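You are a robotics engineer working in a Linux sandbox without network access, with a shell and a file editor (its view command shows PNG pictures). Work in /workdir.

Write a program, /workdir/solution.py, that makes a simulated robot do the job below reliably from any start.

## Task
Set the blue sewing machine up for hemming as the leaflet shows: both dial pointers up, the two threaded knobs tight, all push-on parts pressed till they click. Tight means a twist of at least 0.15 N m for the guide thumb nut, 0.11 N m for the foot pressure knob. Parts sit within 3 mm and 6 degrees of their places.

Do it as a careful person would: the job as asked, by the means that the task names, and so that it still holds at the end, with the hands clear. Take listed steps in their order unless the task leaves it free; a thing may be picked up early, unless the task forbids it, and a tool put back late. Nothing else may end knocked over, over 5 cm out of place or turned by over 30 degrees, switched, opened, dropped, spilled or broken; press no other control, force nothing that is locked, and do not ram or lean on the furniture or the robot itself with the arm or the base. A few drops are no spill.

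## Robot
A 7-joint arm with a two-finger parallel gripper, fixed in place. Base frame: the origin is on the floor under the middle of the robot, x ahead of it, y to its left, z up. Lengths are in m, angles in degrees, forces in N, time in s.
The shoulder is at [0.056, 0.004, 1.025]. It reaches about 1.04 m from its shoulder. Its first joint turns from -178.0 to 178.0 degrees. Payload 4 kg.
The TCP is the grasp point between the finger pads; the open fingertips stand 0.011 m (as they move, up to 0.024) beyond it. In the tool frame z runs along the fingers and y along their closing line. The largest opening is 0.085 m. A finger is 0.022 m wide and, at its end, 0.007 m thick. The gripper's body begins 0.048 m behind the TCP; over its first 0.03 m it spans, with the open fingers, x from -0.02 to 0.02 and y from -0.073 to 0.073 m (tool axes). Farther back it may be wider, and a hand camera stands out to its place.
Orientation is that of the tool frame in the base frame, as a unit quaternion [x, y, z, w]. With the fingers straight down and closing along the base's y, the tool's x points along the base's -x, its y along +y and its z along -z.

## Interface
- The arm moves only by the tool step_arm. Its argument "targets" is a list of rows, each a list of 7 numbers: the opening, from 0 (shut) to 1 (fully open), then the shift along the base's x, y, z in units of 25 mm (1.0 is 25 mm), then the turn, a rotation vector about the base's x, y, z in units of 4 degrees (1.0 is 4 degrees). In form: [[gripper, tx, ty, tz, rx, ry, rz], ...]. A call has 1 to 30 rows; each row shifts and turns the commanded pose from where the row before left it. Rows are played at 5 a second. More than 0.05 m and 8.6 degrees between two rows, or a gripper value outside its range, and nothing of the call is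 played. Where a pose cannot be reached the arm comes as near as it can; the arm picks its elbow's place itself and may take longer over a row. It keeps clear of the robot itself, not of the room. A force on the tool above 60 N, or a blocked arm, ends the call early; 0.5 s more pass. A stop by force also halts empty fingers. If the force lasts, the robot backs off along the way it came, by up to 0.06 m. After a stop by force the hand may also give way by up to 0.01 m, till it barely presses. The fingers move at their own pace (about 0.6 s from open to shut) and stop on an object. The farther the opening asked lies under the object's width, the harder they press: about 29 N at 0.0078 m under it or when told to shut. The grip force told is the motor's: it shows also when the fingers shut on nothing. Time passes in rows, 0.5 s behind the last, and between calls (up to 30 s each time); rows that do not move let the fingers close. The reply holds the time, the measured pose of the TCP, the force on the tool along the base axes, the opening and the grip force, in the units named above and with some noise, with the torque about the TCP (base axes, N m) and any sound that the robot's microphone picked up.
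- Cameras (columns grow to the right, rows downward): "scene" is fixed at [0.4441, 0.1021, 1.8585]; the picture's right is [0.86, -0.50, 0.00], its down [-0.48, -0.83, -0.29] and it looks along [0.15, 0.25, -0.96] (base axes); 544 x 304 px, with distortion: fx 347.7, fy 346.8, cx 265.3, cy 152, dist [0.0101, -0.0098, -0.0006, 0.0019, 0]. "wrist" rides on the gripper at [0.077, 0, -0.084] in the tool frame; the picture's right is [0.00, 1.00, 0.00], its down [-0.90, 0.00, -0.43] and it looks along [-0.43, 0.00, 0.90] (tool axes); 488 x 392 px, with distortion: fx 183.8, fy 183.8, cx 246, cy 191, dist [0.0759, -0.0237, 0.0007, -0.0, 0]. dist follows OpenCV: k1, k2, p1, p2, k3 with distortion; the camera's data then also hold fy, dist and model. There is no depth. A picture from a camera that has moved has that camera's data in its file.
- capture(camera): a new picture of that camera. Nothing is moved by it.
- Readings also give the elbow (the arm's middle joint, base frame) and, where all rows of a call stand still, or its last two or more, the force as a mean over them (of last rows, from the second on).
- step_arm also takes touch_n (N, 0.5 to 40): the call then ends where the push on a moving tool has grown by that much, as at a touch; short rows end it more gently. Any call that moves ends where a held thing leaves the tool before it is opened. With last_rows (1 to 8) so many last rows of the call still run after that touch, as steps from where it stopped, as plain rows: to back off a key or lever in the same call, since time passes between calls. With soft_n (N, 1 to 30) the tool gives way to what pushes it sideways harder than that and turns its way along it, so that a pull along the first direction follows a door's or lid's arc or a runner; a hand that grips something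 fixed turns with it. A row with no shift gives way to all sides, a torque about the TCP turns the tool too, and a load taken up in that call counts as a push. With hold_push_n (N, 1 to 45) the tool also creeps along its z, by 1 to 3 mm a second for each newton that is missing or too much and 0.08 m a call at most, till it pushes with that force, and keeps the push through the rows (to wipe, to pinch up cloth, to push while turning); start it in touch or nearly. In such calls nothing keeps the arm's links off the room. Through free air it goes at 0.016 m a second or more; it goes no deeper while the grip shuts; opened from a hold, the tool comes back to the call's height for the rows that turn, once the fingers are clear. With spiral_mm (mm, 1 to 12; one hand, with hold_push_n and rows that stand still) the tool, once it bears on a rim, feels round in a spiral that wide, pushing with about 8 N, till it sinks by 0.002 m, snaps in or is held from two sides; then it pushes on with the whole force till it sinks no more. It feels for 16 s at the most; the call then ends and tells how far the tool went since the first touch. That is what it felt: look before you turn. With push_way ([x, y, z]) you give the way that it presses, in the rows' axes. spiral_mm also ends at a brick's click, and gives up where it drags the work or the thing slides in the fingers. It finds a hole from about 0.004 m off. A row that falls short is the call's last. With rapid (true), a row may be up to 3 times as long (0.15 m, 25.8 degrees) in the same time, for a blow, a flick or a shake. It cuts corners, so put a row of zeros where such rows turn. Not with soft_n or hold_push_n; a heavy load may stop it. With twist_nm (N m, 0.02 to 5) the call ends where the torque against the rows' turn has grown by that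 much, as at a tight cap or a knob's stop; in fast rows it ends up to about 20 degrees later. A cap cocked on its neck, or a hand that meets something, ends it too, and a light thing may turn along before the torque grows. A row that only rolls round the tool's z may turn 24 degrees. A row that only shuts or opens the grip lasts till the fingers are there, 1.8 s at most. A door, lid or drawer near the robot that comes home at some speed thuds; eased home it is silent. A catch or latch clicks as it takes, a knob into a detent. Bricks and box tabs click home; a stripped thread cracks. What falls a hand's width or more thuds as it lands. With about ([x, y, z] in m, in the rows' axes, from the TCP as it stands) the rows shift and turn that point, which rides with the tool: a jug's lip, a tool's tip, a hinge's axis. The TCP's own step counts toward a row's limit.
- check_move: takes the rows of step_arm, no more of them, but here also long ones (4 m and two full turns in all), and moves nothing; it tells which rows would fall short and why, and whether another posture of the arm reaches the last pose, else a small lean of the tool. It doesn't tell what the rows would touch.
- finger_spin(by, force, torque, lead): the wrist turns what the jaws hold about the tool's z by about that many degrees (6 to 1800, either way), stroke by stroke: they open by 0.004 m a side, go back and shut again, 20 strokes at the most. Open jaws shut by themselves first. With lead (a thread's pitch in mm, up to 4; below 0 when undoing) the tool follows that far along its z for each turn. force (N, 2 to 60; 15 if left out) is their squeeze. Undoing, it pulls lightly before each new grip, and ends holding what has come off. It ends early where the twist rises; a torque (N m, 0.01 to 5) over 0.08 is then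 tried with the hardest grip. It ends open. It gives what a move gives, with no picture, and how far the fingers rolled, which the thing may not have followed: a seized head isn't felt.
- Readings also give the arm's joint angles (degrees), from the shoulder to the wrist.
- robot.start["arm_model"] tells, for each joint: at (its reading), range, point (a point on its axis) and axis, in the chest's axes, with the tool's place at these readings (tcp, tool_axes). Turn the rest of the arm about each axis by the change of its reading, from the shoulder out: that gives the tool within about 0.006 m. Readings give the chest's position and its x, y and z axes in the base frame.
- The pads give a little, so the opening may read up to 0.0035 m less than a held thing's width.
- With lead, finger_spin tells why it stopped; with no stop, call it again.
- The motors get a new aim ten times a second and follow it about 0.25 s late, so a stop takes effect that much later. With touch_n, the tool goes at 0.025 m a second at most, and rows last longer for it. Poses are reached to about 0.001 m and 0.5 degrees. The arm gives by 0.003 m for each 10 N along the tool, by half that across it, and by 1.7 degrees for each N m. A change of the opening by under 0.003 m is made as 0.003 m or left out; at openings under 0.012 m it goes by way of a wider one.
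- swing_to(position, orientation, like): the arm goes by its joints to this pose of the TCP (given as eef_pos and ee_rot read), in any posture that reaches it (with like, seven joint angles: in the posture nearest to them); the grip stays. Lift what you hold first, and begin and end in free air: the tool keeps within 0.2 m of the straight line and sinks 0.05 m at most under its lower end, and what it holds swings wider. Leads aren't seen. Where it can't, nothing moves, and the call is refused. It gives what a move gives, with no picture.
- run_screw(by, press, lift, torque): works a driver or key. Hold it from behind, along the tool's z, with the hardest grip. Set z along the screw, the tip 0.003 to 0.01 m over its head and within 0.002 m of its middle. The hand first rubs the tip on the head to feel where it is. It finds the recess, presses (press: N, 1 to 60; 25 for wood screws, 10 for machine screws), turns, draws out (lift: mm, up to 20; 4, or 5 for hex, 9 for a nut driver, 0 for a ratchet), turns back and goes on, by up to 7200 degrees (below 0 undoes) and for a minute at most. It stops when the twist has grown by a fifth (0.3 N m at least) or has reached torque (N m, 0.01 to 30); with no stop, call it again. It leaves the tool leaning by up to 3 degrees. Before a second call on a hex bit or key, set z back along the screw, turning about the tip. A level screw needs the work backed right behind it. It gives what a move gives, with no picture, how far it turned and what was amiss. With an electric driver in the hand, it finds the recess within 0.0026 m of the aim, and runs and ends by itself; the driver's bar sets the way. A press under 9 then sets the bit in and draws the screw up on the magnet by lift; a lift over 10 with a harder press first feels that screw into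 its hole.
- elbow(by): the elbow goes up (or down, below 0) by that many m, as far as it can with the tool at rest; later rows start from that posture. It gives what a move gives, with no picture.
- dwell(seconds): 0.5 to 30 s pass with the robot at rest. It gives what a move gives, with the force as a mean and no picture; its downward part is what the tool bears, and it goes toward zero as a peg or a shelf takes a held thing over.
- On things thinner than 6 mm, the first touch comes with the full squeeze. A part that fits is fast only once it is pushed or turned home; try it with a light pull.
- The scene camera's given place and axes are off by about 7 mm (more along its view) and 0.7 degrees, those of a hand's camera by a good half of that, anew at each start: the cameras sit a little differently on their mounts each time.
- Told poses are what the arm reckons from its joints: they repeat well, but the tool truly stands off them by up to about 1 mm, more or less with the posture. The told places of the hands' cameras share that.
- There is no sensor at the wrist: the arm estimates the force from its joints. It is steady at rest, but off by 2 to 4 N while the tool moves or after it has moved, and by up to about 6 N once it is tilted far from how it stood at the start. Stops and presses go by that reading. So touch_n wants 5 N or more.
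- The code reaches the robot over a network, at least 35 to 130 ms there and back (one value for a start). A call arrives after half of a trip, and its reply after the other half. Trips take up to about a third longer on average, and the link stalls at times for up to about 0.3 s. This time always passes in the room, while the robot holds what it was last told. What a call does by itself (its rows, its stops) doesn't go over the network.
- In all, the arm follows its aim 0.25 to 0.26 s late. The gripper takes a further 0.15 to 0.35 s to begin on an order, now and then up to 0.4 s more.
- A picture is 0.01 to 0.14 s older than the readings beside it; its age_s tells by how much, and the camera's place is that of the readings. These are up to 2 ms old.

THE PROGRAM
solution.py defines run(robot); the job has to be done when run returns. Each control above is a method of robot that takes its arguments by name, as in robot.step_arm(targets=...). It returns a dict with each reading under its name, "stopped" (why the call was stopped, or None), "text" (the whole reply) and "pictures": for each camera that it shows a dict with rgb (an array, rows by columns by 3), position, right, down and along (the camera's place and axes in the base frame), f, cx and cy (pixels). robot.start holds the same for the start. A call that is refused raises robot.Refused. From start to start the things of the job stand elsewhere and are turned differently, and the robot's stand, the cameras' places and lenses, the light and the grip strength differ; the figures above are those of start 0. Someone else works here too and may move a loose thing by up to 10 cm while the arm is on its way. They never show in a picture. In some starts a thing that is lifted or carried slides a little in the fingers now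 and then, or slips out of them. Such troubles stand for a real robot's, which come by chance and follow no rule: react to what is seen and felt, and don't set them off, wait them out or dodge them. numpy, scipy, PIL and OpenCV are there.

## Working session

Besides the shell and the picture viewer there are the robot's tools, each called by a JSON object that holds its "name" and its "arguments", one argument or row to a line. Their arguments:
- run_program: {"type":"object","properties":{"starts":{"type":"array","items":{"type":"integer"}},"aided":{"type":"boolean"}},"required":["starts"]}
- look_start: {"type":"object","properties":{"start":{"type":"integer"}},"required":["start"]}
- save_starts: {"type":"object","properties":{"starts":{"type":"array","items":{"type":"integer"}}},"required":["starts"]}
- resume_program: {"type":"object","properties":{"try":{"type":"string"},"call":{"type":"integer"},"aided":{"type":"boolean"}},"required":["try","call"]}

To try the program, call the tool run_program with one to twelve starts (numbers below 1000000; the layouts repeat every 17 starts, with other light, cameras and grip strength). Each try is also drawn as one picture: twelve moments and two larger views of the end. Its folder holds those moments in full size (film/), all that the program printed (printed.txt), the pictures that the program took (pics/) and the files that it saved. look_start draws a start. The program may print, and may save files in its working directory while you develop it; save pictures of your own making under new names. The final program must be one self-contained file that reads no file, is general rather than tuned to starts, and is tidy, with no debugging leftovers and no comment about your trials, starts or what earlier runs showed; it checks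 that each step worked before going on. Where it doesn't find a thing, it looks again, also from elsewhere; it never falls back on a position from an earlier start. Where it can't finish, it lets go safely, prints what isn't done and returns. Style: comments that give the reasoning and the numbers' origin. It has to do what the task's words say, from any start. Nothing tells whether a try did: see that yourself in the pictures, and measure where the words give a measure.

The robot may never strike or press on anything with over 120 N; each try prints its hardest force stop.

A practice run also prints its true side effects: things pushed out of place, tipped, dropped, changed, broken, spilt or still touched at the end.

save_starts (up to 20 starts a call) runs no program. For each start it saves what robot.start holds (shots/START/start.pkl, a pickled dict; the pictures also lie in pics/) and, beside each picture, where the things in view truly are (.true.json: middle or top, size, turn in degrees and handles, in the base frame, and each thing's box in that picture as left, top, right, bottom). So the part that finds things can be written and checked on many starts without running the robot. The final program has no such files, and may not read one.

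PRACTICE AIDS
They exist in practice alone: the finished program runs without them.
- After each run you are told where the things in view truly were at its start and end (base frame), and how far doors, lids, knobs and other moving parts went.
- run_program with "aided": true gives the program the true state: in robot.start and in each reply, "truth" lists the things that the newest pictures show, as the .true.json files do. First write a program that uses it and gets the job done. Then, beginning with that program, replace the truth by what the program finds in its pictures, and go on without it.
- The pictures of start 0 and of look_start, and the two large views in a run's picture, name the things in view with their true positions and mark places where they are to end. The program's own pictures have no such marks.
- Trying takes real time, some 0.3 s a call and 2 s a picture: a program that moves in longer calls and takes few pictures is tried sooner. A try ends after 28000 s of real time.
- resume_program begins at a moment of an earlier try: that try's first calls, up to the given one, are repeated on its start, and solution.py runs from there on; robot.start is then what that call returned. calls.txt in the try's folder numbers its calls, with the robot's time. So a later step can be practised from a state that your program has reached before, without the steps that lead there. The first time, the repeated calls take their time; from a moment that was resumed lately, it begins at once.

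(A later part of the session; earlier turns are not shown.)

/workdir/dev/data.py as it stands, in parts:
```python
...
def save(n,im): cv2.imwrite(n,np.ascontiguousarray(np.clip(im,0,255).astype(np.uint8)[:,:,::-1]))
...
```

View /workdir/runs/048_start1013/film.png

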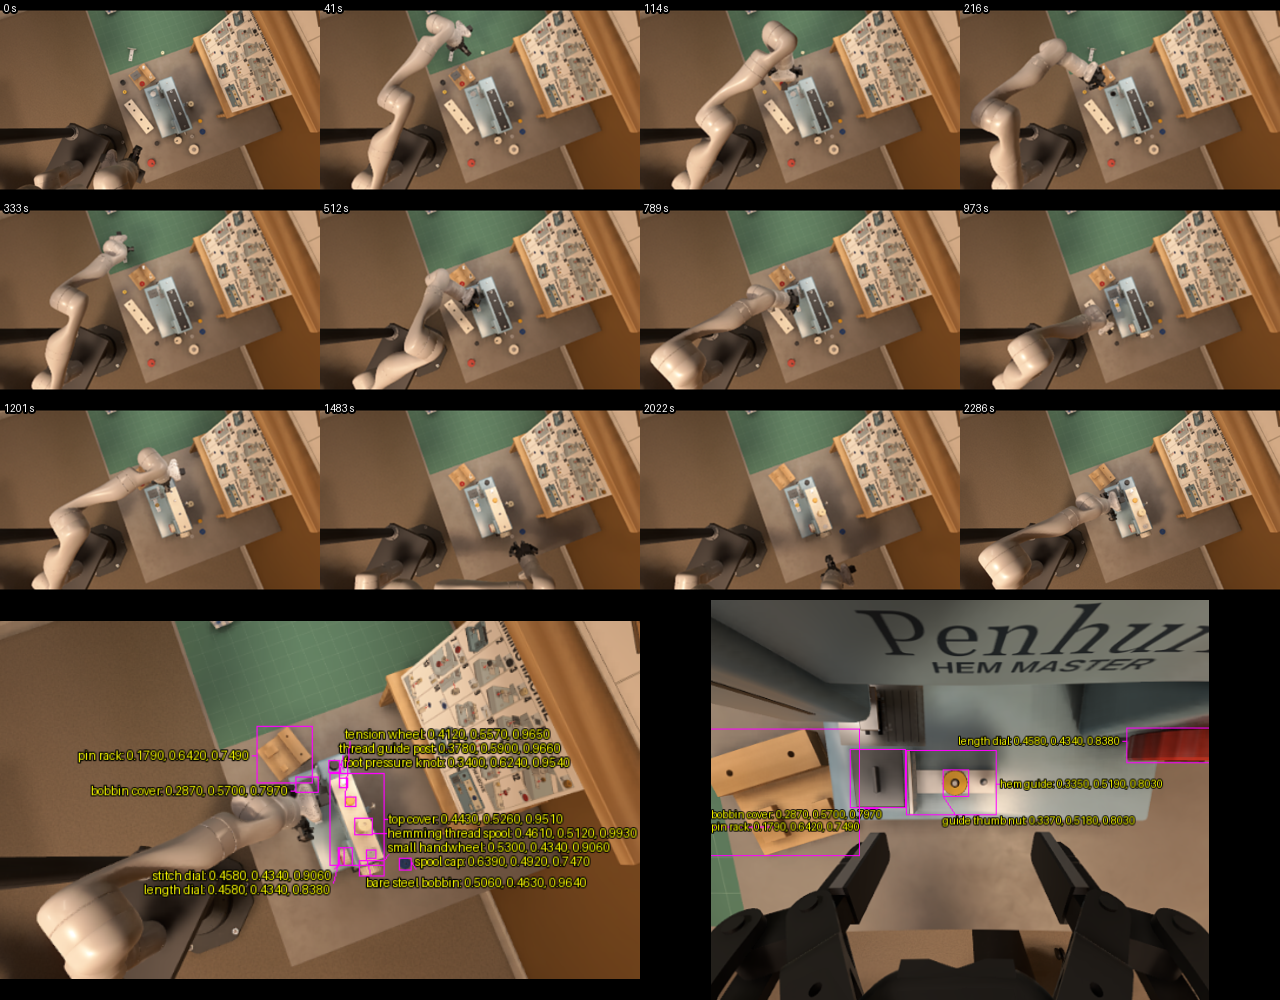

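```bash
cd /workdir && cat src/j_job.py
```

```text
# ------------------------------------------------------------------ the job

PITCH = 0.001  # of both threads, which are six turns long
STROKE_STEP = 7.5  # degrees a row
OVER_TOP = 0.002  # touches are planned to end this high, as the well's parts lie under its rim
SEATED = 0.0025  # inside the 3 mm that are allowed; a touch is good to about 1 mm


class Job(Handler):
    """Fits the parts one after the other."""

    def wiggle(self, axis, angle, force):
        """Turn the held part about its axis while leaning on it, which frees it where it binds."""
        middle = self.held_pose[:3, 3]
        self.play(np.tile(np.r_[0, 0, 0, axis * angle / 3], (3, 1)), hold_push_n=force,
                  push_way=(-axis).tolist(), about=(middle - self.tool[:3, 3]).tolist())

    def turn_in_hand(self):
        """How far the held dial has turned as its knurls settled between the pads."""
        dial, view = self.held, self.snap()
        pose = view.tool @ inverse(self.carry.grasp)
        found, share = align([view], dial.outline, pose, freedom(0.002, 0.002, 0, 0, 0, 0.06),
                             dial.at(pose), (4, 2.5, 1.5, 1.5))
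        return heading((inverse(pose) @ found)[:3, 0]) if share > 0.3 else 0.0

    def insert(self, part):
        """Slide the held part onto its pin or into its socket, and let go of it."""
        approach, grasp = self.go_before(self.varied(self.carry.places)), self.carry.grasp
        target, axis, entry = approach.tool @ inverse(grasp), unit(approach.way), part.entry - part.drop
        end = target @ turn(Z, -self.turn_in_hand() if part in DIALS else 0.0) @ grasp

        def left():
            return (self.tool[:3, 3] - end[:3, 3]) @ axis

        for width in (4, 7):
            if self.come_in(end, approach.way, 7, entry + 0.006, 0.004) > entry + 0.006:
                raise Trouble("it touches too early")
            if left() > max(entry - 0.003, 0.002):
                self.bear(axis, 25 if part.clicks else 8, 10, spiral_mm=width)
            if part in self.clicked or left() < max(entry - 0.002, 0.002):
                break
        else:
            raise Trouble("it does not go in")
        if part.clicks:
            # Push fits need up to 24 N, and the force reading is up to 4 N off.
            for force in (12, 20, 27, 32):
                if part not in self.clicked:
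                    self.bear(axis, force)
        else:
            # It may catch again on a shoulder farther down, or bind on one of two pins.
            for angle in (1.0, 2.0, 3.0) if part.keyed else (0.0,):
                if left() > 0.002:
                    self.bear(axis, 8, 10, spiral_mm=3)
                for share in (1, -2, 1) if angle else ():
                    if left() > 0.002:
                        self.wiggle(axis, share * angle, 7)
            if left() > 0.006:
                raise Trouble("it sticks on its way down")
        # A bent arm would spring forward as the fingers open, but a pull would undo a click.
        rest = 5 if part.clicks else 1
        if self.force @ axis > rest + 4:
            self.bear(axis, rest, 4)
        self.fitted.append(part)
        self.let_go(target @ shift(-part.drop * Z))

    def touches(self, part):
        """The approaches that set the shut fingertips on a part that is on the machine."""
        x, z = part.feel
        along, aside = (x, 0.0) if part.keyed else (0.0, x)  # a round part can be felt all round
        tips = Hold(0.0, z + OVER_TOP, part.holds[0].sides, along, on_corner=True)
        choice = [Style(0.0, tips.sides, tips.grasps(lean, aside * np.sign(lean)), (lean / 40) ** 2)
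                  for lean in LEANS if lean or not aside]
        options = listed(approaches(self, self.solids(but=part), self.places[part], 0.03, 0.0, choice))
        return self.varied(replace(option, cost=option.cost + apart(self.tool, option.tool) / 0.02)
                           for option in options)

    def feel(self, part, touch):
        """Set the fingertips on a part. Gives how much higher it stands than it should."""
        height = self.come_in(touch.tool, touch.way, 7, 0.018, OVER_TOP + 0.005) + OVER_TOP
        if not -0.0035 < height < part.entry + 0.002:
            self.doubt(part)
            raise Trouble("the fingertips do not feel it in its place")
        return height

    def take_off_again(self, part, height, reason):
        """Count a part that will not go home as a loose one, which lies this far over its seat."""
        self.fitted.remove(part)
        self.places[part] = self.places[part] @ shift(height * Z)
        raise Trouble(reason)

    def press_home(self, part):
        """Feel that a part is down; if it is not, press it till it clicks or rub it till it drops."""
        touch = self.go_before(self.touches(part))
        axis, height = unit(touch.way), self.feel(part, touch)
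        for force in (14, 24, 32):
            if part.clicks and part not in self.clicked:
                self.bear(axis, force)
            elif not part.clicks and height > SEATED:
                self.bear(axis, force / 2, 10, spiral_mm=4)
                height = self.feel(part, touch)
        self.back_out()
        if not (part in self.clicked if part.clicks else height <= SEATED):
            self.take_off_again(part, height, "it does not go home")

    def look_over(self, part):
        """A part that tilts between the pads may seem to go down its pin when it has missed it."""
        view, seat = self.snap(), self.places[part]
        screens = self.screens(part, seat[2, 3] + part.height)
        share = align([view], part.outline, seat, freedom(0.004, 0.004, 0, 0, 0, 0.1 * part.keyed),
                      screens + part.at(seat))[1]
        # Of a part in its place 0.4 or more of the outline fits, unless the fingers hide it.
        if share < 0.33 and view.sees(apply(seat, part.look.face), screens).mean() > 0.4:
            self.lose(part, seat)
            raise Trouble("it does not show in its place")

    def stroke_plan(self, part):
        """The longest turn that the hand can give a knob: the tool's poses along it, clockwise and
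        with the knob right down, and the approach to the first of them."""
        seat, solids = self.machine @ part.seat, self.solids(but=part)
        # Pads that slip on a knob wander by some millimetres, so it has to lie well inside them: at
        # their middle or, if they lean much, over their lowest corner.
        hold = Hold(part.holds[0].width, part.height / 2 - 0.0037, tuple(np.arange(180, -180, -STROKE_STEP)))
        choice = [Style(hold.width, hold.sides,
                        replace(hold, on_corner=abs(lean) > 25).grasps(lean, 0.001 * np.sign(lean)),
                        (lean / 56) ** 2)
                  for lean in (0, -12, 12, -24, 24, 30, -36)]
        options = approaches(self, solids, seat, 0.03, PICK_PLAY, choice)
        for rows in range(12, 3, -1):
            runs = [[sides.get((first + k) % len(hold.sides)) for k in range(rows + 1)]
                    for sides in options.values() for first in sides]
            runs = [run for run in runs if all(run)]
            if runs:
                strokes = np.array([[approach.tool for approach in run] for run in runs])
                postures, costs = self.rate(solids, strokes[:, ::2])
                costs += [max(approach.cost for approach in run) for run in runs]
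                best = (costs + self.setbacks * self.chance.random(len(costs))).argmin()
                if costs[best] < 8 or (np.isfinite(costs[best]) and rows <= 6):
                    return strokes[best], replace(runs[best][0], posture=postures[best])
        raise Trouble("the hand has no room to turn it")

    def wind(self, stroke, approach, height, turns):
        """Turn a knob that stands `height` over its seat, stroke by stroke, following it down."""
        sweep, floor = STROKE_STEP * (len(stroke) - 1) / 360, min(height, 0.0)
        axis = np.zeros(3)  # where the knob is felt to be, against where it is thought to be

        def pull(planned):
            """A hand that grips the knob is drawn to its middle along the closing line."""
            closing = unit(planned[:3, 1] * [1, 1, 0])
            return closing * np.clip(closing @ (self.tool[:3, 3] - planned[:3, 3] - axis), -0.002, 0.002)

        self.go_before([approach])
        if self.come_in(shift(height * Z) @ stroke[0], approach.way) > 0.004:
            raise Trouble("the fingers met something above it")
        reached = 0
        for _ in range(int(np.ceil(turns / sweep))):
            if reached:
                self.follow(shift(axis + height * Z) @ stroke[np.r_[reached:0:-1, 0, 0]])
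            begin = self.tool
            self.grip(0.0)
            axis += pull(stroke[0])
            heights = np.maximum(height - np.linspace(0, PITCH * sweep, len(stroke)), floor)
            stopped = self.follow((shift(axis + heights[:, None] * Z) @ stroke)[1:], begin)
            if stopped and "left the tool" not in stopped:  # pads that slip may be taken for a loss
                raise Trouble("the hand was stopped as it turned")
            if abs(self.gap + PICK_PLAY - approach.gap) > 0.002:
                raise Trouble("the pads did not keep hold of it")
            reached = np.argmin([angle_between(pose[:3, 1], self.tool[:3, 1]) for pose in stroke])
            axis += pull(stroke[reached])
            height = heights[reached]
            self.grip(approach.gap)
        self.back_out()

    def screw(self, part):
        """Run a knob down its thread and tighten it. The arm's torque reading is too rough to stop
        by, so the pads serve as a clutch: they slip on the knob at 0.17 N m or more. It is tight
        once it is down and the fingertips feel that a whole turn of the hand took it no lower."""
        stroke, approach = self.stroke_plan(part)
        touch = self.go_before(self.touches(part))
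        height, idle = self.feel(part, touch), 0
        self.back_out()
        if height > part.drop + 0.003:
            self.take_off_again(part, height, "it is not on its thread")
        for _ in range(8):
            self.wind(stroke, approach, height, max(height / PITCH, 1))
            self.go_before([touch])
            before, height = height, self.feel(part, touch)
            self.back_out()
            idle = idle + 1 if abs(before - height) < 0.35 * PITCH else 0
            if idle and height < idle * SEATED / 2:
                return
            if idle == 2:
                break
        raise Trouble("it does not run down its thread")

    def fit(self, part):
        """Bring a part to its seat from wherever it is by now, and check that it is home."""
        inserted = False
        for _ in range(8):
            if part not in self.places:
                self.search(part)
            if part not in self.fitted and self.fetch(part):
                self.insert(part)
                inserted = True
            if part in self.fitted:
                break
        else:
            raise Trouble("the hand cannot get at it")
        if part.twist:
            self.screw(part)
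        elif part not in self.clicked:
            if part.feel:
                self.press_home(part)
            if inserted and not part.clicks:  # else it has been seen in its place, or heard
                self.look_over(part)

    def get_clear(self):
        """After a setback: leave the narrow place, and put back what is still in the fingers."""
        if not self.held and self.opening == 0 and self.gap > 0.002:
            self.grip(self.gap + PICK_PLAY)
        if self.inside:
            self.dead_ends.append(self.inside[0])
        self.back_out()
        if self.setbacks and self.clearance(self.solids(), self.joints[None], self.hand_points)[0] < 0.002:
            self.straight(shift(0.03 * unit(Z - self.tool[:3, 2])) @ self.tool, touch_n=8)
        part = self.held
        if part:
            self.put_back()
            if self.setbacks > 1 and part in self.places:
                self.doubt(part)  # it may be upside down

    def withdraw(self):
        posture = high_posture(np.clip(self.joints[0], -100, 100), self.joints[6])
        if not self.travel(self.solids(), self.arm.forward(posture[None])[0][0], posture):
            raise Trouble("there is no free way for the arm")

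    def see_through(self, name, step, *arguments):
        """Do a step, with more tries after setbacks. False if it could not be done."""
        for self.setbacks in range(8):
            try:
                self.get_clear()
                step(*arguments)
                return True
            except (Trouble, self.robot.Refused) as trouble:
                print(f"{name}: {trouble}")
        return False

    def run(self):
        left = list(PARTS)
        if self.see_through("looking round", self.survey):
            while left and self.see_through(left[0].name, self.fit, left[0]):
                # A part that has popped off again meanwhile comes next.
                left = [part for part in PARTS if part in left[1:] or part.clicks and part not in self.clicked]
            self.see_through("taking the hand away", self.withdraw)
        print("Not done: " + ", ".join(part.name for part in left) if left else "The machine is set up.")


def run(robot):
    Job(robot).run()
```

```bash
cd /workdir && cat dev/cr.py; cat dev/rp.py; ls runs/048_start1013/ ; ls runs/048_start1013/pics | tail -130 | grep png | tr '\n' ' '; grep -n capture runs/048_start1013/calls.txt | awk '{print NR, $0}' | tail -75 | tr '\n' ';'
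```

```text
# cr.py run start x y z half first last : crops round a base point from a clean run's pics -> v/a.png
import sys,glob,json,os; sys.path.insert(0,'.')
from solution import *
from PIL import Image
def load(f):
    p=json.load(open(f[:-4]+'.json')); p['rgb']=np.array(Image.open(f).convert('RGB')); return p
def pics(run,start,a=0,b=1e9):
    fs=[(int(os.path.basename(f).split('_')[0]),f) for f in glob.glob(f'runs/{run}_start{start}/pics/*_wrist.png')]
    return [(n,load(f)) for n,f in sorted(fs) if a<=n<=b]
if __name__=='__main__':
    run,start=sys.argv[1:3]; P=np.array(sys.argv[3:6],float); half=float(sys.argv[6]); out=[]
    for n,p in pics(run,start,int(sys.argv[7]),int(sys.argv[8])):
        v=View(p); u=v.project(P[None])[0]; d=np.linalg.norm(v.eye-P)
        if not(0<u[0]<488 and 0<u[1]<330) or d>0.45: continue
        s=110/(half/d*184); M=np.array([[s,0,110-s*u[0]],[0,s,110-s*u[1]]]); im=cv2.warpAffine(p['rgb'],M,(220,220),flags=cv2.INTER_CUBIC)
        cv2.putText(im,f'{n} {d:.2f}',(3,14),0,.5,(255,255,0),1); out.append(im)
    out=out[:24]; out+=[out[0]*0]*(-len(out)%6)
    Image.fromarray(np.vstack([np.hstack(out[i:i+6]) for i in range(0,len(out),6)])).save('v/a.png')
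# offline Job from a clean run's pictures
from cr import *
import pickle,time
np.set_printoptions(suppress=True,linewidth=200,legacy="1.25")
class R0:
    class Refused(Exception): pass
def mkview(p,mount=np.eye(4),gap=OPEN):
    v=View(p); tool=v.told@inverse(CAMERA)
    return View(p,{'eef_pos':tool[:3,3],'joint angles':np.zeros(7),'finger_gap':gap},mount)
def job(run,start):
    r=R0(); r.start=pickle.load(open(f'shots/{start%17}/start.pkl','rb')); j=Job(r); ps=pics(run,start)
    v=mkview(ps[1][1]); mount=seat_by_fingers([v],np.eye(4)); sc,pose=spot_machine(v); j.machine,j.mount,_,_=calibrate([v],pose,mount,(6,4,2))
    it=iter([mkview(p,j.mount) for n,p in ps[2:17]]); j.find_machine=lambda:None; j.look_from=lambda *a,**k:[next(it)]
    j.survey(); return j,ps
calls.txt
film
film.png
pics
printed.txt
solution.py
1154_wrist.png 1158_wrist.png 1164_wrist.png 1168_wrist.png 1173_wrist.png 1178_wrist.png 1186_wrist.png 1192_wrist.png 1200_wrist.png 1206_wrist.png 1214_wrist.png 1222_wrist.png 1228_wrist.png 1236_wrist.png 1241_wrist.png 1247_wrist.png 1253_wrist.png 1258_wrist.png 1264_wrist.png 1270_wrist.png 1276_wrist.png 1282_wrist.png 1287_wrist.png 1292_wrist.png 1297_wrist.png 129_wrist.png 1302_wrist.png 1307_wrist.png 1311_wrist.png 1314_wrist.png 1320_wrist.png 1325_wrist.png 1331_wrist.png 1339_wrist.png 1343_wrist.png 1349_wrist.png 1354_wrist.png 1357_wrist.png 1361_wrist.png 1368_wrist.png 1373_wrist.png 1378_wrist.png 164_wrist.png 173_wrist.png 203_wrist.png 215_wrist.png 245_wrist.png 262_wrist.png 290_wrist.png 301_wrist.png 518_wrist.png 534_wrist.png 556_wrist.png 571_wrist.png 592_wrist.png 623_wrist.png 652_wrist.png 662_wrist.png 849_wrist.png 883_wrist.png 913_wrist.png 936_wrist.png 949_wrist.png 979_wrist.png 998_wrist.png 24 227:227 347.1 s capture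;25 253:253 381.9 s capture;26 263:263 398.3 s capture;27 467:467 805.7 s capture;28 482:482 831.8 s capture;29 504:504 867.0 s capture;30 518:518 892.4 s capture;31 538:538 922.8 s capture;32 569:569 970.8 s capture;33 597:597 1017.0 s capture;34 606:606 1030.9 s capture;35 788:788 1388.0 s capture;36 821:821 1441.2 s capture;37 850:850 1488.0 s capture;38 873:873 1525.1 s capture;39 886:886 1547.5 s capture;40 915:915 1595.0 s capture;41 934:934 1627.9 s capture;42 940:940 1650.2 s capture;43 944:944 1654.3 s capture;44 950:950 1660.5 s capture;45 955:955 1667.7 s capture;46 963:963 1692.1 s capture;47 971:971 1704.1 s capture;48 977:977 1712.4 s capture;49 986:986 1735.5 s capture;50 1018:1018 1794.8 s capture;51 1041:1041 1851.9 s capture;52 1048:1048 1859.9 s capture;53 1055:1055 1868.6 s capture;54 1062:1062 1879.8 s capture;55 1068:1068 1886.7 s capture;56 1075:1075 1905.0 s capture;57 1080:1080 1911.8 s capture;58 1086:1086 1919.6 s capture;59 1090:1090 1925.1 s capture;60 1096:1096 1941.7 s capture;61 1100:1100 1946.6 s capture;62 1105:1105 1952.2 s capture;63 1110:1110 1957.8 s capture;64 1118:1118 1974.5 s capture;65 1124:1124 1980.0 s capture;66 1132:1132 1992.1 s capture;67 1138:1138 1998.5 s capture;68 1146:1146 2008.7 s capture;69 1154:1154 2020.2 s capture;70 1159:1159 2027.3 s capture;71 1167:1167 2040.7 s capture;72 1172:1172 2044.9 s capture;73 1178:1178 2051.4 s capture;74 1184:1184 2058.1 s capture;75 1189:1189 2094.7 s capture;76 1195:1195 2103.3 s capture;77 1201:1201 2111.1 s capture;78 1207:1207 2117.8 s capture;79 1212:1212 2132.0 s capture;80 1217:1217 2137.1 s capture;81 1222:1222 2142.4 s capture;82 1227:1227 2147.6 s capture;83 1232:1232 2158.1 s capture;84 1237:1237 2163.9 s capture;85 1241:1241 2168.4 s capture;86 1244:1244 2172.7 s capture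;87 1250:1250 2200.4 s capture;88 1255:1255 2207.5 s capture;89 1261:1261 2213.9 s capture;90 1269:1269 2224.6 s capture;91 1273:1273 2239.9 s capture;92 1278:1278 2244.9 s capture;93 1283:1283 2249.6 s capture;94 1286:1286 2253.2 s capture;95 1290:1290 2265.0 s capture;96 1297:1297 2273.4 s capture;97 1302:1302 2278.6 s capture;98 1307:1307 2286.4 s capture;
```

```bash
cd /workdir && cat src/d_vision.py src/h_lookout.py
```

```text
# ------------------------------------------------------------------- vision
# An outline is an n x 4 x 3 array. For each of its points it holds the place, the
# direction of the edge, the outward direction, and the weights of red, green and
# blue by which the inside exceeds the outside (all zero where that is not known).

ANY, DARKER, LIGHTER = (0, 0, 0), (-0.6, -0.6, -0.6), (0.6, 0.6, 0.6)
LESS_BLUE, LESS_YELLOW = (1, 0, -1), (-0.5, 0, 1)


def outline(points, along, out, contrast):
    return np.stack(np.broadcast_arrays(points, unit(along), unit(out), np.array(contrast, float)), 1)


def ring(radius, z, x=0.0, y=0.0, contrast=ANY):
    count = int(np.clip(radius / 0.0004, 10, 48))
    out = turn(Z, np.arange(count) * 360 / count)[:, :3, 0]
    return outline([x, y, z] + radius * out, np.cross(Z, out), out, contrast)


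def line(a, b, out, contrast=ANY, step=0.004):
    a, b = np.array(a, float), np.array(b, float)
    count = max(3, int(np.linalg.norm(b - a) / step))
    return outline(a + (np.arange(count)[:, None] + 1) / (count + 1) * (b - a), b - a, out, contrast)


def polygon(corners, z, contrast=ANY, step=0.004):
    """A level outline through corners that run anticlockwise."""
    corners = np.c_[corners, np.full(len(corners), z)]
    return np.vstack([line(a, b, np.cross(b - a, Z), contrast, step)
                      for a, b in zip(corners, np.roll(corners, -1, 0))])


def rectangle(x, y, z, contrast=ANY, step=0.004):
    return polygon([(x[0], y[0]), (x[1], y[0]), (x[1], y[1]), (x[0], y[1])], z, contrast, step)


def moved(pose, edges):
    edges = edges.copy()
    edges[:, :3] = edges[:, :3] @ pose[:3, :3].T
    edges[:, 0] += pose[:3, 3]
    return edges


def contour(solid, eye):
    """The outline of a solid as seen from `eye`: a box's edges, or a cylinder's rims and flanks."""
    x, y, z = solid.half
    if solid.rounding:
        eye = apply(inverse(solid.frame), eye)
        aside = np.degrees(np.arccos(x / max(x, np.hypot(*eye[:2]))))
        corners = x * turn(Z, heading(eye) + np.array([-aside, aside]))[:, :3, 0]
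        edges = [ring(x, -z), ring(x, z)]
    else:
        corners = np.array([(-x, -y, 0), (x, -y, 0), (x, y, 0), (-x, y, 0)])
        edges = [polygon(corners[:, :2], height, step=0.003) for height in (-z, z)]
    if z > 0.003:
        edges += [line(corner - z * Z, corner + z * Z, corner, step=0.002) for corner in corners]
    return moved(solid.frame, np.vstack(edges))


def silhouette(solids, eye):
    """Those edges of a thing that stand against its background, as seen from `eye`."""
    edges = np.vstack([contour(solid, eye) for solid in solids])
    sight = unit(edges[:, 0] - eye)
    aside = 0.0008 * unit(np.cross(edges[:, 1], sight))
    rays = edges[:, 0] + np.arange(-0.04, 0.04, 0.0015)[:, None, None] * sight
    one, other = (distance_to(solids, rays + offset).min(0) < 0.0002 for offset in (aside, -aside))
    return edges[one != other]


def glint(solid):
    """The bright band along the top of a shiny cylinder that lies along x."""
    (x, _, z), (radius, _, half) = solid.frame[:3, 3], solid.half
    return rectangle((x - half, x + half), (-0.55 * radius, 0.55 * radius), z + 0.9 * radius, LIGHTER, 0.0015)


class View:
    """A picture with its camera. From the arm's readings a wrist picture knows the hand in it."""

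    def __init__(self, picture, reading=None, mount=np.eye(4)):
        self.rgb = picture["rgb"].astype(np.float32)
        self.focal = np.array([picture["f"], picture.get("fy", picture["f"])])
        self.centre = np.array([picture["cx"], picture["cy"]])
        self.dist = np.array(picture.get("dist", np.zeros(5)))
        self.told = shift(picture["position"])
        axes = np.array([picture["right"], picture["down"], picture["along"]]).T
        self.told[:3, :3] = Rotation.from_matrix(axes).as_matrix()
        self.hand = []
        if reading:
            # Counting from the TCP's reading keeps seeing and moving in one frame.
            self.tool = self.told @ inverse(CAMERA)
            self.tool[:3, 3] = reading["eef_pos"]
            self.told, self.posture = self.tool @ CAMERA, np.array(reading["joint angles"])
            gap = reading["finger_gap"]
            self.hand = [solid.placed(self.tool) for solid in fingers(gap) + hand_body(gap)]
        self.news = np.ones(self.rgb.shape[:2], np.float32)  # where edges count; see `compare`
        self.seat(mount)

    def seat(self, mount):
        """Correct the camera's told pose by how it truly sits on its mount."""
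        self.pose = self.told @ mount
        self.eye = self.pose[:3, 3]
        self.mask = None

    @property
    def free(self):
        """The pixels that the hand does not hide."""
        if self.mask is None:
            self.mask = self.uncovered(self.hand, 4)
        return self.mask

    def uncovered(self, solids, margin):
        """A mask of the pixels on which none of the solids shows."""
        covered = np.zeros(self.rgb.shape[:2], np.uint8)
        for solid in solids:
            points = solid.points(max(0.008, solid.half.max() / 6))
            points = points[(points - self.eye) @ self.pose[:3, 2] > 0.02]
            if len(points):
                cv2.fillConvexPoly(covered, cv2.convexHull(self.project(points).astype(np.int32)), 1)
        free = 1 - cv2.dilate(covered, np.ones((2 * margin + 1,) * 2)).astype(np.float32)
        free[:3] = free[-3:] = free[:, :3] = free[:, -3:] = 0
        return free

    def compare(self, earlier, anyway):
        """Let only those edges count that are new since an earlier picture from the same place,
        or that lie on the solids `anyway`. The arm comes back to within two pixels."""
        now, then = (np.log(cv2.GaussianBlur(view.rgb, (0, 0), 1.0) + 12) for view in (self, earlier))
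        now, near = now - np.median(now - then), np.ones((5, 5))
        changed = np.maximum(now - cv2.dilate(then, near), cv2.erode(then, near) - now).max(2) > 0.07
        self.news = np.maximum(cv2.dilate(np.float32(changed), np.ones((7, 7))), 1 - self.uncovered(anyway, 4))

    def project(self, points):
        """Pixels of base-frame points; those behind or far beside land outside."""
        local = (points - self.eye) @ self.pose[:3, :3]
        flat = local[..., :2] / np.maximum(local[..., 2:], 1e-3)
        r2 = np.minimum((flat ** 2).sum(-1, keepdims=True), 3.0)
        k1, k2, p1, p2, k3 = self.dist
        cross = 2 * flat[..., :1] * flat[..., 1:]
        bent = (flat * (1 + r2 * (k1 + r2 * (k2 + r2 * k3)))
                + cross * [p1, p2] + (r2 + 2 * np.minimum(flat ** 2, 3.0)) * [p2, p1])
        return bent * self.focal + self.centre

    def sample(self, pixels, image=None, method=cv2.INTER_LINEAR):
        grid = np.clip(pixels, -99, 9999).reshape(len(pixels), -1, 2).astype(np.float32)
        values = cv2.remap(self.rgb if image is None else image, grid, None, method)
        return values.reshape(pixels.shape[:-1] + values.shape[2:])

    def sees(self, points, solids=()):
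        """Which points are in the picture, and hidden neither by the hand nor by a solid."""
        seen = self.sample(self.project(points), self.free) > 0.99
        if seen.any() and len(solids):
            away = np.r_[0.002:0.02:0.003, 0.02:0.3:0.012][:, None, None]
            towards = self.eye - points[seen]
            rays = points[seen] + away * unit(towards)
            before = away[..., 0] < np.linalg.norm(towards, axis=-1)
            seen[seen] = ~((distance_to(solids, rays) < -0.0006) & before).any(0)
        return seen

    def trace(self, edges, reach):
        """Look across each outline point for the strongest edge within `reach` pixels.
        Gives its pixel, the normal there, and how clearly (0 to 1) it runs as it should."""
        at = self.project(edges[:, 0])
        along = unit(self.project(edges[:, 0] + 1e-4 * edges[:, 1]) - at)
        normal = along[:, ::-1] * [1, -1]
        outward = self.project(edges[:, 0] + 1e-4 * edges[:, 2]) - at
        normal *= np.where((normal * outward).sum(1, keepdims=True) < 0, -1, 1)
        steps = np.arange(-reach - 1, reach + 1.01, 0.25)
        grid = (at[:, None, None] + steps[:, None, None] * normal[:, None, None]
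                + np.array([[-0.8], [0], [0.8]]) * along[:, None, None])
        profile = self.sample(grid, method=cv2.INTER_CUBIC).mean(2)
        drop = (profile[:, :-6] - profile[:, 6:]) / (profile.mean(1, keepdims=True) + 12)
        strength = np.where(edges[:, 3].any(1)[:, None], np.einsum("nsc,nc->ns", drop, edges[:, 3]),
                            np.linalg.norm(drop, axis=2))
        peak = strength[:, 1:-1].argmax(1) + 1
        low, top, high = (strength[np.arange(len(at)), peak + k] for k in (-1, 0, 1))
        between = np.clip(0.5 * (low - high) / np.minimum(low - 2 * top + high, -1e-9), -1, 1)
        found = at + (steps[peak + 3] + 0.25 * between)[:, None] * normal
        ends = self.sample(found[:, None] + np.array([[-0.75], [0.75]]) * along[:, None])
        lengthwise = np.linalg.norm((ends[:, 0] - ends[:, 1]) / (ends.mean(1) + 12), axis=1)
        clear = np.clip(1 - (2 * lengthwise ** 2 + 0.05 ** 2) / np.maximum(top, 0.01) ** 2, 0, 1)
        return found, normal, clear * (top >= np.maximum(low, high)) * self.sample(found, self.news)


def fit_edges(scene, spread, reaches):
    """Find the unknowns for which the outlines of `scene(unknowns)`, pairs of view and
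    outline, lie on the pictures' edges. `spread` is how far each may be from zero.
    Gives the unknowns and, for each pair, the share of points that lie on an edge."""
    values, probes = np.zeros(len(spread)), np.diag(spread) / 100
    for reach in reaches:
        traced = [view.trace(edges, reach) for view, edges in scene(values)]

        def gaps(values):
            return [((view.project(edges[:, 0]) - at) * normal).sum(1)
                    for (view, edges), (at, normal, _) in zip(scene(values), traced)]

        gap, clear = np.concatenate(gaps(values)), np.concatenate([trace[2] for trace in traced])
        slopes = np.array([np.concatenate(gaps(values + probe)) - gap for probe in probes]).T * 100
        change = np.zeros(len(spread))
        for _ in range(8):
            # Points that caught a wrong edge lose their weight; a pixel is good to about 0.5.
            weight = 4 * clear / (1 + ((gap + slopes @ change) / max(0.4, reach / 4)) ** 2)
            change = -np.linalg.solve(slopes.T * weight @ slopes + np.eye(len(spread)),
                                      slopes.T * weight @ gap + values / spread)
        values = values + change * spread
    return values, np.array([np.mean(np.sqrt(trace[2]) * np.exp(-gap ** 4))
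                             for gap, trace in zip(gaps(values), traced)])


def freedom(*spreads):
    """The moves for `align`: shifts along and turns (radians) about a thing's own axes."""
    return np.diag(spreads)[np.flatnonzero(spreads)]


def align(views, outline_from, pose, moves, solids=(), reaches=(2.5, 1.5)):
    """Lay a thing's outline, which may depend on where it is seen from, on the pictures. `moves`
    are the likely changes of its pose. Gives the pose and the share of the outline that fits."""
    shown = [(view, outline_from(apply(inverse(pose), view.eye))) for view in views]
    shown = [(view, edges[view.sees(moved(pose, edges)[:, 0], solids)]) for view, edges in shown]
    shown = [(view, seen) for view, seen in shown if len(seen) >= 6]
    if not shown:
        return pose, 0.0

    def scene(values):
        return [(view, moved(pose @ nudge(values @ moves), seen)) for view, seen in shown]

    values, shares = fit_edges(scene, np.ones(len(moves)), reaches)
    return pose @ nudge(values @ moves), np.average(shares, weights=[len(seen) for _, seen in shown])


# -------------------------------------------------------------- looking round

# The joints but the first, for a look at all that is 0.4 to 0.8 m from the shoulder.
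OVERLOOK = (5, 0, 75, 0, 80, 0)
# Places of the camera, in the machine's frame, from which the table is seen twice over.
SURVEY = ((-0.16, -0.2), (-0.38, -0.2), (-0.58, -0.1), (-0.4, 0.0), (-0.3, 0.13), (-0.1, 0.12),
          (0.08, 0.12), (0.27, 0.12), (0.24, -0.04), (0.26, -0.22), (0.05, -0.21))
REGION = (-0.54, 0.38), (-0.34, 0.27)  # where parts are sought, in the machine's frame
# A part that has fallen may roll farther over the table, or stay on the machine's bed or top.
DECKS = (box((-0.75, 0.42), (-0.31, 0.35), (-0.01, 0)), box((-0.189, 0.113), (-0.123, 0.044), (0, BED)),
         box((-0.166, -0.119), (-0.1063, -0.0507), (0, WELL_RIM)),
         box((-0.169, RIGHT), (FRONT, 0.037), (BED, TOP)))
# Looks at the machine with the hand turned tell the camera's errors from the machine's pose.
CROSS_LOOKS = (((0.05, -0.1), 180), ((-0.12, -0.12), -60), ((-0.15, -0.06), 0))


def slab(height):
    """The table, and whatever may stand on it up to this height."""
    return box((-1.5, 1.5), (-1.5, 1.5), (0, TABLE + height))


class Lookout(Motion):
    """Knows where the machine and the parts are, and keeps that up to date."""

    def __init__(self, robot):
        super().__init__(robot)
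        self.machine = None
        self.mount = np.eye(4)  # how the wrist camera truly sits
        self.table = None  # the shades of the bare table
        self.places = {}  # the pose of each part that is neither lost nor in the hand
        self.last_seen = {}  # the pose in which each lost part went missing
        self.fitted = []  # the parts that are on the machine
        self.first_views = []  # those of the survey
        self.first_places = {}  # where the survey saw the parts
        self.doubts = []  # sightings that have led to nothing

    def solids(self, but=None):
        """All that is in the way; the table comes first."""
        return ([slab(0.0)] + [solid.placed(self.machine) for solid in MACHINE + FITTINGS + FURNITURE]
                + [solid for part, pose in self.places.items() if part is not but for solid in part.at(pose)])

    def snap(self):
        self.call("dwell", seconds=0.5)  # lets the arm settle and gives a fresh reading
        picture = self.robot.capture(camera="wrist")["pictures"]["wrist"]
        return View(picture, self.reading, self.mount)

    def look_from(self, spot, lowest=0.27, azimuth=90):
        """Look down from over a spot in the machine's frame, as low and as steeply as the
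        arm can. Gives a list with the view, or an empty one if there is no way."""
        # No part is taller than 0.1 m, and the look has to stay possible once all are fitted.
        solids = self.solids() + [slab(0.1)] * (not self.places)
        seats = [solid for part in PARTS for solid in part.at(self.machine @ part.seat)]
        choices = np.array([(height, azimuth + twist, lean) for height in lowest + 0.04 * np.arange(6)
                            for twist in range(-60, 61, 20) for lean in range(-45, 16, 10)])
        height, twist, lean = choices.T
        tools = self.machine @ pointing_down(twist, lean)
        eyes = apply(self.machine, np.c_[np.tile(spot, (len(tools), 1)), height])
        tools[:, :3, 3] = eyes - tools[:, :3, :3] @ CAMERA[:3, 3]
        q, cost = self.rate(solids, tools[:, None])
        cost += 15 * height + ((lean + 12) / 20) ** 2 + ((twist - azimuth) / 45) ** 2
        points = cloud(fingers(OPEN) + hand_body(OPEN), 0.016)
        cost[distance_to(solids + seats, apply(tools, points)).min(1) < 0.03] = np.inf
        for best in np.argsort(cost)[:3]:
            if np.isfinite(cost[best]) and self.travel(solids, tools[best], q[best]):
                self.grip(OPEN)
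                return [self.snap()]
        return []

    def look_again(self, part, earlier):
        """Repeat one of the survey's views, and mark what is new in it. Gives a list as above."""
        if not self.travel(self.solids(), earlier.tool, earlier.posture):
            return []
        self.grip(OPEN)
        view = self.snap()
        if part in self.first_places:
            view.compare(earlier, part.at(self.first_places[part]))
        return [view]

    def find_machine(self):
        """Look down from high up: first where the scene camera sees the most blue, then to either side."""
        scene = View(self.robot.capture(camera="scene")["pictures"]["scene"])
        bearing = heading(bluest_place(scene) - self.arm.shoulder)
        self.grip(OPEN)
        for aside in (0, -35, 35, -70, 70, -105, 105, -140, 140):
            posture = np.array([bearing + aside, *OVERLOOK])
            if abs(posture[0]) < 115 and self.travel([slab(0.28)], self.arm.forward(posture[None])[0][0], posture):
                view = self.snap()
                mount = seat_by_fingers([view], np.eye(4))
                score, pose = spot_machine(view)
                pose, mount, share, _ = calibrate([view], pose, mount, (6, 4, 2))
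                if score > 0.45 and share > 0.4:
                    self.machine, self.mount = pose, mount
                    return
        raise Trouble("the sewing machine was not found")

    def survey(self):
        """Look the whole table over, and calibrate the camera with all these views."""
        self.find_machine()
        views = self.look_from((-0.03, -0.04), lowest=0.39)
        for spot in SURVEY:
            views += self.look_from(spot)
        for spot, azimuth in CROSS_LOOKS:
            views += self.look_from(spot, azimuth=azimuth)
        if len(views) < len(SURVEY) / 2:
            raise Trouble("the arm could not get round the machine")
        self.machine, self.mount, on_machine, on_fingers = calibrate(
            views, self.machine, seat_by_fingers(views, self.mount), (10, 6, 3, 1.5, 1.5))
        if on_machine < 0.3 or on_fingers < 0.6:  # a true fit has about 0.65 and 0.9
            raise Trouble("the camera's views do not agree")
        self.table = table_shades(views, self.machine)
        screens = [solid.placed(self.machine) for solid in MACHINE]
        finder = Finder(views, self.machine, *REGION, screens, self.table)
        self.places = assign([sighting for part in PARTS for foot in {part.rests, 0.0}
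                              for sighting in finder.search(part, foot)])
        if POST in self.places and SPOOL_PIN in self.places:
            post, pin = (self.places[part][:3, 3] for part in PEGGED)
            self.places[RACK] = flat_pose(*(post + pin)[:2] / 2, self.machine[2, 3], heading(pin - post))
        self.first_views, self.first_places = views, dict(self.places)

    def on_pin(self, part, pose, play=0.004):
        """Whether a part at this pose has reached its pin or its socket."""
        x, y, z = apply(inverse(self.machine @ part.seat), pose[:3, 3])
        return np.hypot(x, y) < 0.006 and z < part.entry + play

    def stance(self, part, pose=None):
        """The way in which a part lies (as it is, or at another pose), and the frame of that stance."""
        pose = self.places[part] if pose is None else pose
        tilt = angle_between(pose[:3, 2], Z) * (not self.on_pin(part, pose))
        stance = min(STANCES[part], key=lambda stance: abs(angle_between(stance.inner[:3, 2], Z) - tilt))
        return stance, pose @ inverse(stance.inner)

    def lies_level(self, part, pose=None):
        return angle_between(self.stance(part, pose)[1][:3, 2], Z) < 3

    def lose(self, part, pose):
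        self.places.pop(part, None)
        self.last_seen[part] = pose
        if part in self.fitted:
            self.fitted.remove(part)

    def doubt(self, part):
        """The part may not be where or how it was seen: seek it anew, and trust that sighting less."""
        self.doubts.append(Sighting(*self.stance(part), 0.0))
        self.lose(part, self.places[part])

    def trust(self, part, sighting):
        """A sighting's score, less for each time that the like of it has led to nothing, and less
        the farther the part would have had to tip since it was lost."""
        stance, pose = sighting.part, sighting.pose
        failures = sum(
            doubt.part is stance and np.linalg.norm((doubt.pose - pose)[:3, 3] * [1, 1, 3]) < 0.012
            and (not stance.keyed or angle_between(doubt.pose[:3, 0], pose[:3, 0]) < 30)
            for doubt in self.doubts)
        tip = angle_between((pose @ stance.inner)[:3, 2], self.last_seen.get(part, self.machine)[:3, 2])
        return sighting.score * 0.6 ** failures * (1 - 0.2 * tip / 180)

    def take_as_fitted(self, part):
        self.places[part] = self.machine @ part.seat
        self.fitted.append(part)

    def screens(self, part, ground):
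        """What may hide a part that lies at the height of `ground` from the camera."""
        solids = [solid.placed(self.machine) for solid in MACHINE] + [
            solid for other, pose in self.places.items() if other is not part for solid in other.at(pose)]
        return [solid for solid in solids if cloud([solid], 1.0)[:, 2].max() > ground + 0.003]

    def sightings(self, part, views, where, within):
        """The best sighting of a part for each place near `where`, the likeliest first. It may lie
        in any way on the table, the machine, the rack or the top cover, or have landed on its seat."""
        decks = [solid.placed(self.machine) for solid in DECKS] + [
            solid for other in (RACK, COVER) if other in self.places for solid in other.at(self.places[other])]
        found = []
        for share in (0, 0.5, 1):
            seat = self.machine @ part.seat @ shift(share * min(part.entry, 0.012) * Z)
            if np.linalg.norm((seat[:3, 3] - where)[:2]) < within + 0.01:
                found.append(judge(part, seat, views, self.screens(part, seat[2, 3] + part.height), self.table))
        for deck in decks:
            frame, edge = deck.frame @ shift(deck.half[2] * Z), deck.half[:2, None]
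            limits = np.clip(apply(inverse(frame), where)[:2, None] + [-within, within], -edge, edge)
            if np.ptp(limits, axis=1).min() == 0:
                continue
            limits += np.array([-1, 1]) * (max(part.radius, part.height) + 0.01)
            screens = self.screens(part, frame[2, 3])
            finder = Finder(views, frame, *limits, screens, self.table)
            # The post and the spool pin stand only in the rack's holes.
            foot = self.machine[2, 3] + part.rests - frame[2, 3] if part in PEGGED else 0.0
            for stance in STANCES[part] if foot > -0.02 else STANCES[part][1:]:
                found += [sighting for sighting in finder.search(stance, foot * (stance is part), 24)
                          if deck.distance(sighting.pose[:3, 3]) < 0.004 + abs(foot)
                          and np.abs((sighting.middle - where)[:2]).max() < within + 0.005
                          and distance_to(screens, sighting.middle[None])[0] > 0]
        best = []
        for sighting in sorted(found, key=lambda sighting: -self.trust(part, sighting)):
            if all(np.linalg.norm((sighting.middle - other.middle)[:2]) > 0.02 for other in best):
                best.append(sighting)
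        return best

    def polish(self, part, sighting, views):
        """Try whether a sighting fits better end for end, or leaning on something."""
        stance, pose, screens = sighting.part, sighting.pose, self.screens(part, sighting.middle[2] + 0.012)
        if stance is not part and stance.keyed:
            turned = shift(sighting.middle) @ turn(Z, 180.0) @ shift(-sighting.middle) @ pose
            sighting = max(sighting, judge(stance, turned, views, screens, self.table),
                           key=lambda sighting: self.trust(part, sighting))
        leaning = judge(stance, sighting.pose, views, screens, self.table, leaning=True)
        return leaning if leaning.score > sighting.score + 0.1 else sighting

    def look_closer(self, part, rough):
        """A sighting as it stands after looks from four sides, as near as the hand can get."""
        x, y, z = apply(inverse(self.machine), rough.middle)
        views = [view for offset in ((-0.05, -0.04), (-0.05, 0.04), (0.05, 0.04), (0.05, -0.04))
                 for view in self.look_from(np.add((x, y), offset), 0.17 + z)]
        for fine in self.sightings(part, views, rough.middle, 0.012)[:1] if views else ():
            fine = self.polish(part, fine, views)
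            if fine.score > rough.score / 2:
                return replace(fine, score=(2 * fine.score + rough.score) / 3)
        return replace(rough, score=rough.score * 0.6)

    def search(self, part):
        """Seek a lost part among what has changed since the survey: first round where it went missing,
        then everywhere. What does not show plainly is looked at from close by."""
        where, views, tried = self.last_seen.get(part, self.machine)[:3, 3], [], []
        looks = sorted(self.first_views, key=lambda view: np.linalg.norm((view.eye - where)[:2]))
        for some, within in ((looks[:4], 0.16), (looks[4:], 2.0)):
            views += [view for look in some for view in self.look_again(part, look)]
            for rough in self.sightings(part, views, where, within)[:3] if views else ():
                trust = self.trust(part, rough)
                if trust > 2 * CONVINCING:
                    return self.accept(part, self.polish(part, rough, views))
                new = all(np.linalg.norm(rough.middle - other.middle) > 0.015 for other in tried)
                if new and trust > CONVINCING / 2:
                    tried.append(self.look_closer(part, rough))
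                    if self.trust(part, tried[-1]) > 1.2 * CONVINCING:
                        return self.accept(part, tried[-1])
        tried = [sighting for sighting in tried if self.trust(part, sighting) > CONVINCING / 2]
        if not tried:
            raise Trouble("it was not found")
        return self.accept(part, max(tried, key=lambda sighting: self.trust(part, sighting)))

    def accept(self, part, sighting):
        self.places[part] = sighting.pose @ sighting.part.inner
        if self.on_pin(part, self.places[part]):
            self.take_as_fitted(part)

    def spot_again(self, part, view):
        """The pose of a loose part as this view shows it, or None if it is not where it was.
        Where the view cannot tell, the known pose stands."""
        stance, frame = self.stance(part)
        screens = self.screens(part, frame[2, 3] + 0.012)
        if (angle_between(view.eye - frame[:3, 3], frame[:3, 2]) > 55
                or view.sees(apply(frame, stance.look.face), screens).mean() < 0.4):
            return self.places[part]
        best = judge(stance, frame, [view], screens, self.table)
        if best.score < 2 * CONVINCING:
            span = (-stance.radius - 0.02, stance.radius + 0.02)
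            finder = Finder([view], frame, span, span, screens, self.table)
            others = [sighting for sighting in finder.search(stance, 0.0)
                      if np.linalg.norm(sighting.pose[:3, 3] - frame[:3, 3]) < 0.012
                      and sighting.score > best.score + 0.1]
            best = others[0] if others else best
        if best.score < 0.6 * CONVINCING:
            return None if stance is part and self.lies_level(part) else self.places[part]
        return (best.pose if stance.keyed else shift((best.pose - frame)[:3, 3]) @ frame) @ stance.inner
```

```bash
cd /workdir && ls runs/048_start1013/pics/*_wrist.png | xargs -n1 basename | sort -n | tr '\n' ' '; export OMP_NUM_THREADS=1; python3 - <<'E'
from PIL import Image
import glob,os
fs=sorted(glob.glob('runs/048_start1013/pics/*_wrist.png'),key=lambda f:int(os.path.basename(f).split('_')[0]))
# capture index -> file
print(len(fs))
sel=[f for f in fs if 990<=int(os.path.basename(f).split('_')[0])<=1125]
print(sel)
ims=[Image.open(f) for f in sel][:12]
W=Image.new('RGB',(488*4,392*3))
for i,im in enumerate(ims): W.paste(im,(488*(i%4),392*(i//4)))
W.save('v/a.png')
E
```

```text
000_wrist.png 012_wrist.png 018_wrist.png 024_wrist.png 031_wrist.png 036_wrist.png 042_wrist.png 048_wrist.png 054_wrist.png 061_wrist.png 065_wrist.png 072_wrist.png 078_wrist.png 085_wrist.png 093_wrist.png 106_wrist.png 113_wrist.png 129_wrist.png 164_wrist.png 173_wrist.png 203_wrist.png 215_wrist.png 245_wrist.png 262_wrist.png 290_wrist.png 301_wrist.png 518_wrist.png 534_wrist.png 556_wrist.png 571_wrist.png 592_wrist.png 623_wrist.png 652_wrist.png 662_wrist.png 849_wrist.png 883_wrist.png 913_wrist.png 936_wrist.png 949_wrist.png 979_wrist.png 998_wrist.png 1005_wrist.png 1009_wrist.png 1015_wrist.png 1020_wrist.png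 1028_wrist.png 1036_wrist.png 1042_wrist.png 1052_wrist.png 1084_wrist.png 1108_wrist.png 1115_wrist.png 1122_wrist.png 1129_wrist.png 1135_wrist.png 1142_wrist.png 1147_wrist.png 1154_wrist.png 1158_wrist.png 1164_wrist.png 1168_wrist.png 1173_wrist.png 1178_wrist.png 1186_wrist.png 1192_wrist.png 1200_wrist.png 1206_wrist.png 1214_wrist.png 1222_wrist.png 1228_wrist.png 1236_wrist.png 1241_wrist.png 1247_wrist.png 1253_wrist.png 1258_wrist.png 1264_wrist.png 1270_wrist.png 1276_wrist.png 1282_wrist.png 1287_wrist.png 1292_wrist.png 1297_wrist.png 1302_wrist.png 1307_wrist.png 1311_wrist.png 1314_wrist.png 1320_wrist.png 1325_wrist.png 1331_wrist.png 1339_wrist.png 1343_wrist.png 1349_wrist.png 1354_wrist.png 1357_wrist.png 1361_wrist.png 1368_wrist.png 1373_wrist.png 1378_wrist.png 98
['runs/048_start1013/pics/998_wrist.png', 'runs/048_start1013/pics/1005_wrist.png', 'runs/048_start1013/pics/1009_wrist.png', 'runs/048_start1013/pics/1015_wrist.png', 'runs/048_start1013/pics/1020_wrist.png', 'runs/048_start1013/pics/1028_wrist.png', 'runs/048_start1013/pics/1036_wrist.png', 'runs/048_start1013/pics/1042_wrist.png', 'runs/048_start1013/pics/1052_wrist.png', 'runs/048_start1013/pics/1084_wrist.png', 'runs/048_start1013/pics/1108_wrist.png', 'runs/048_start1013/pics/1115_wrist.png', 'runs/048_start1013/pics/1122_wrist.png']
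```

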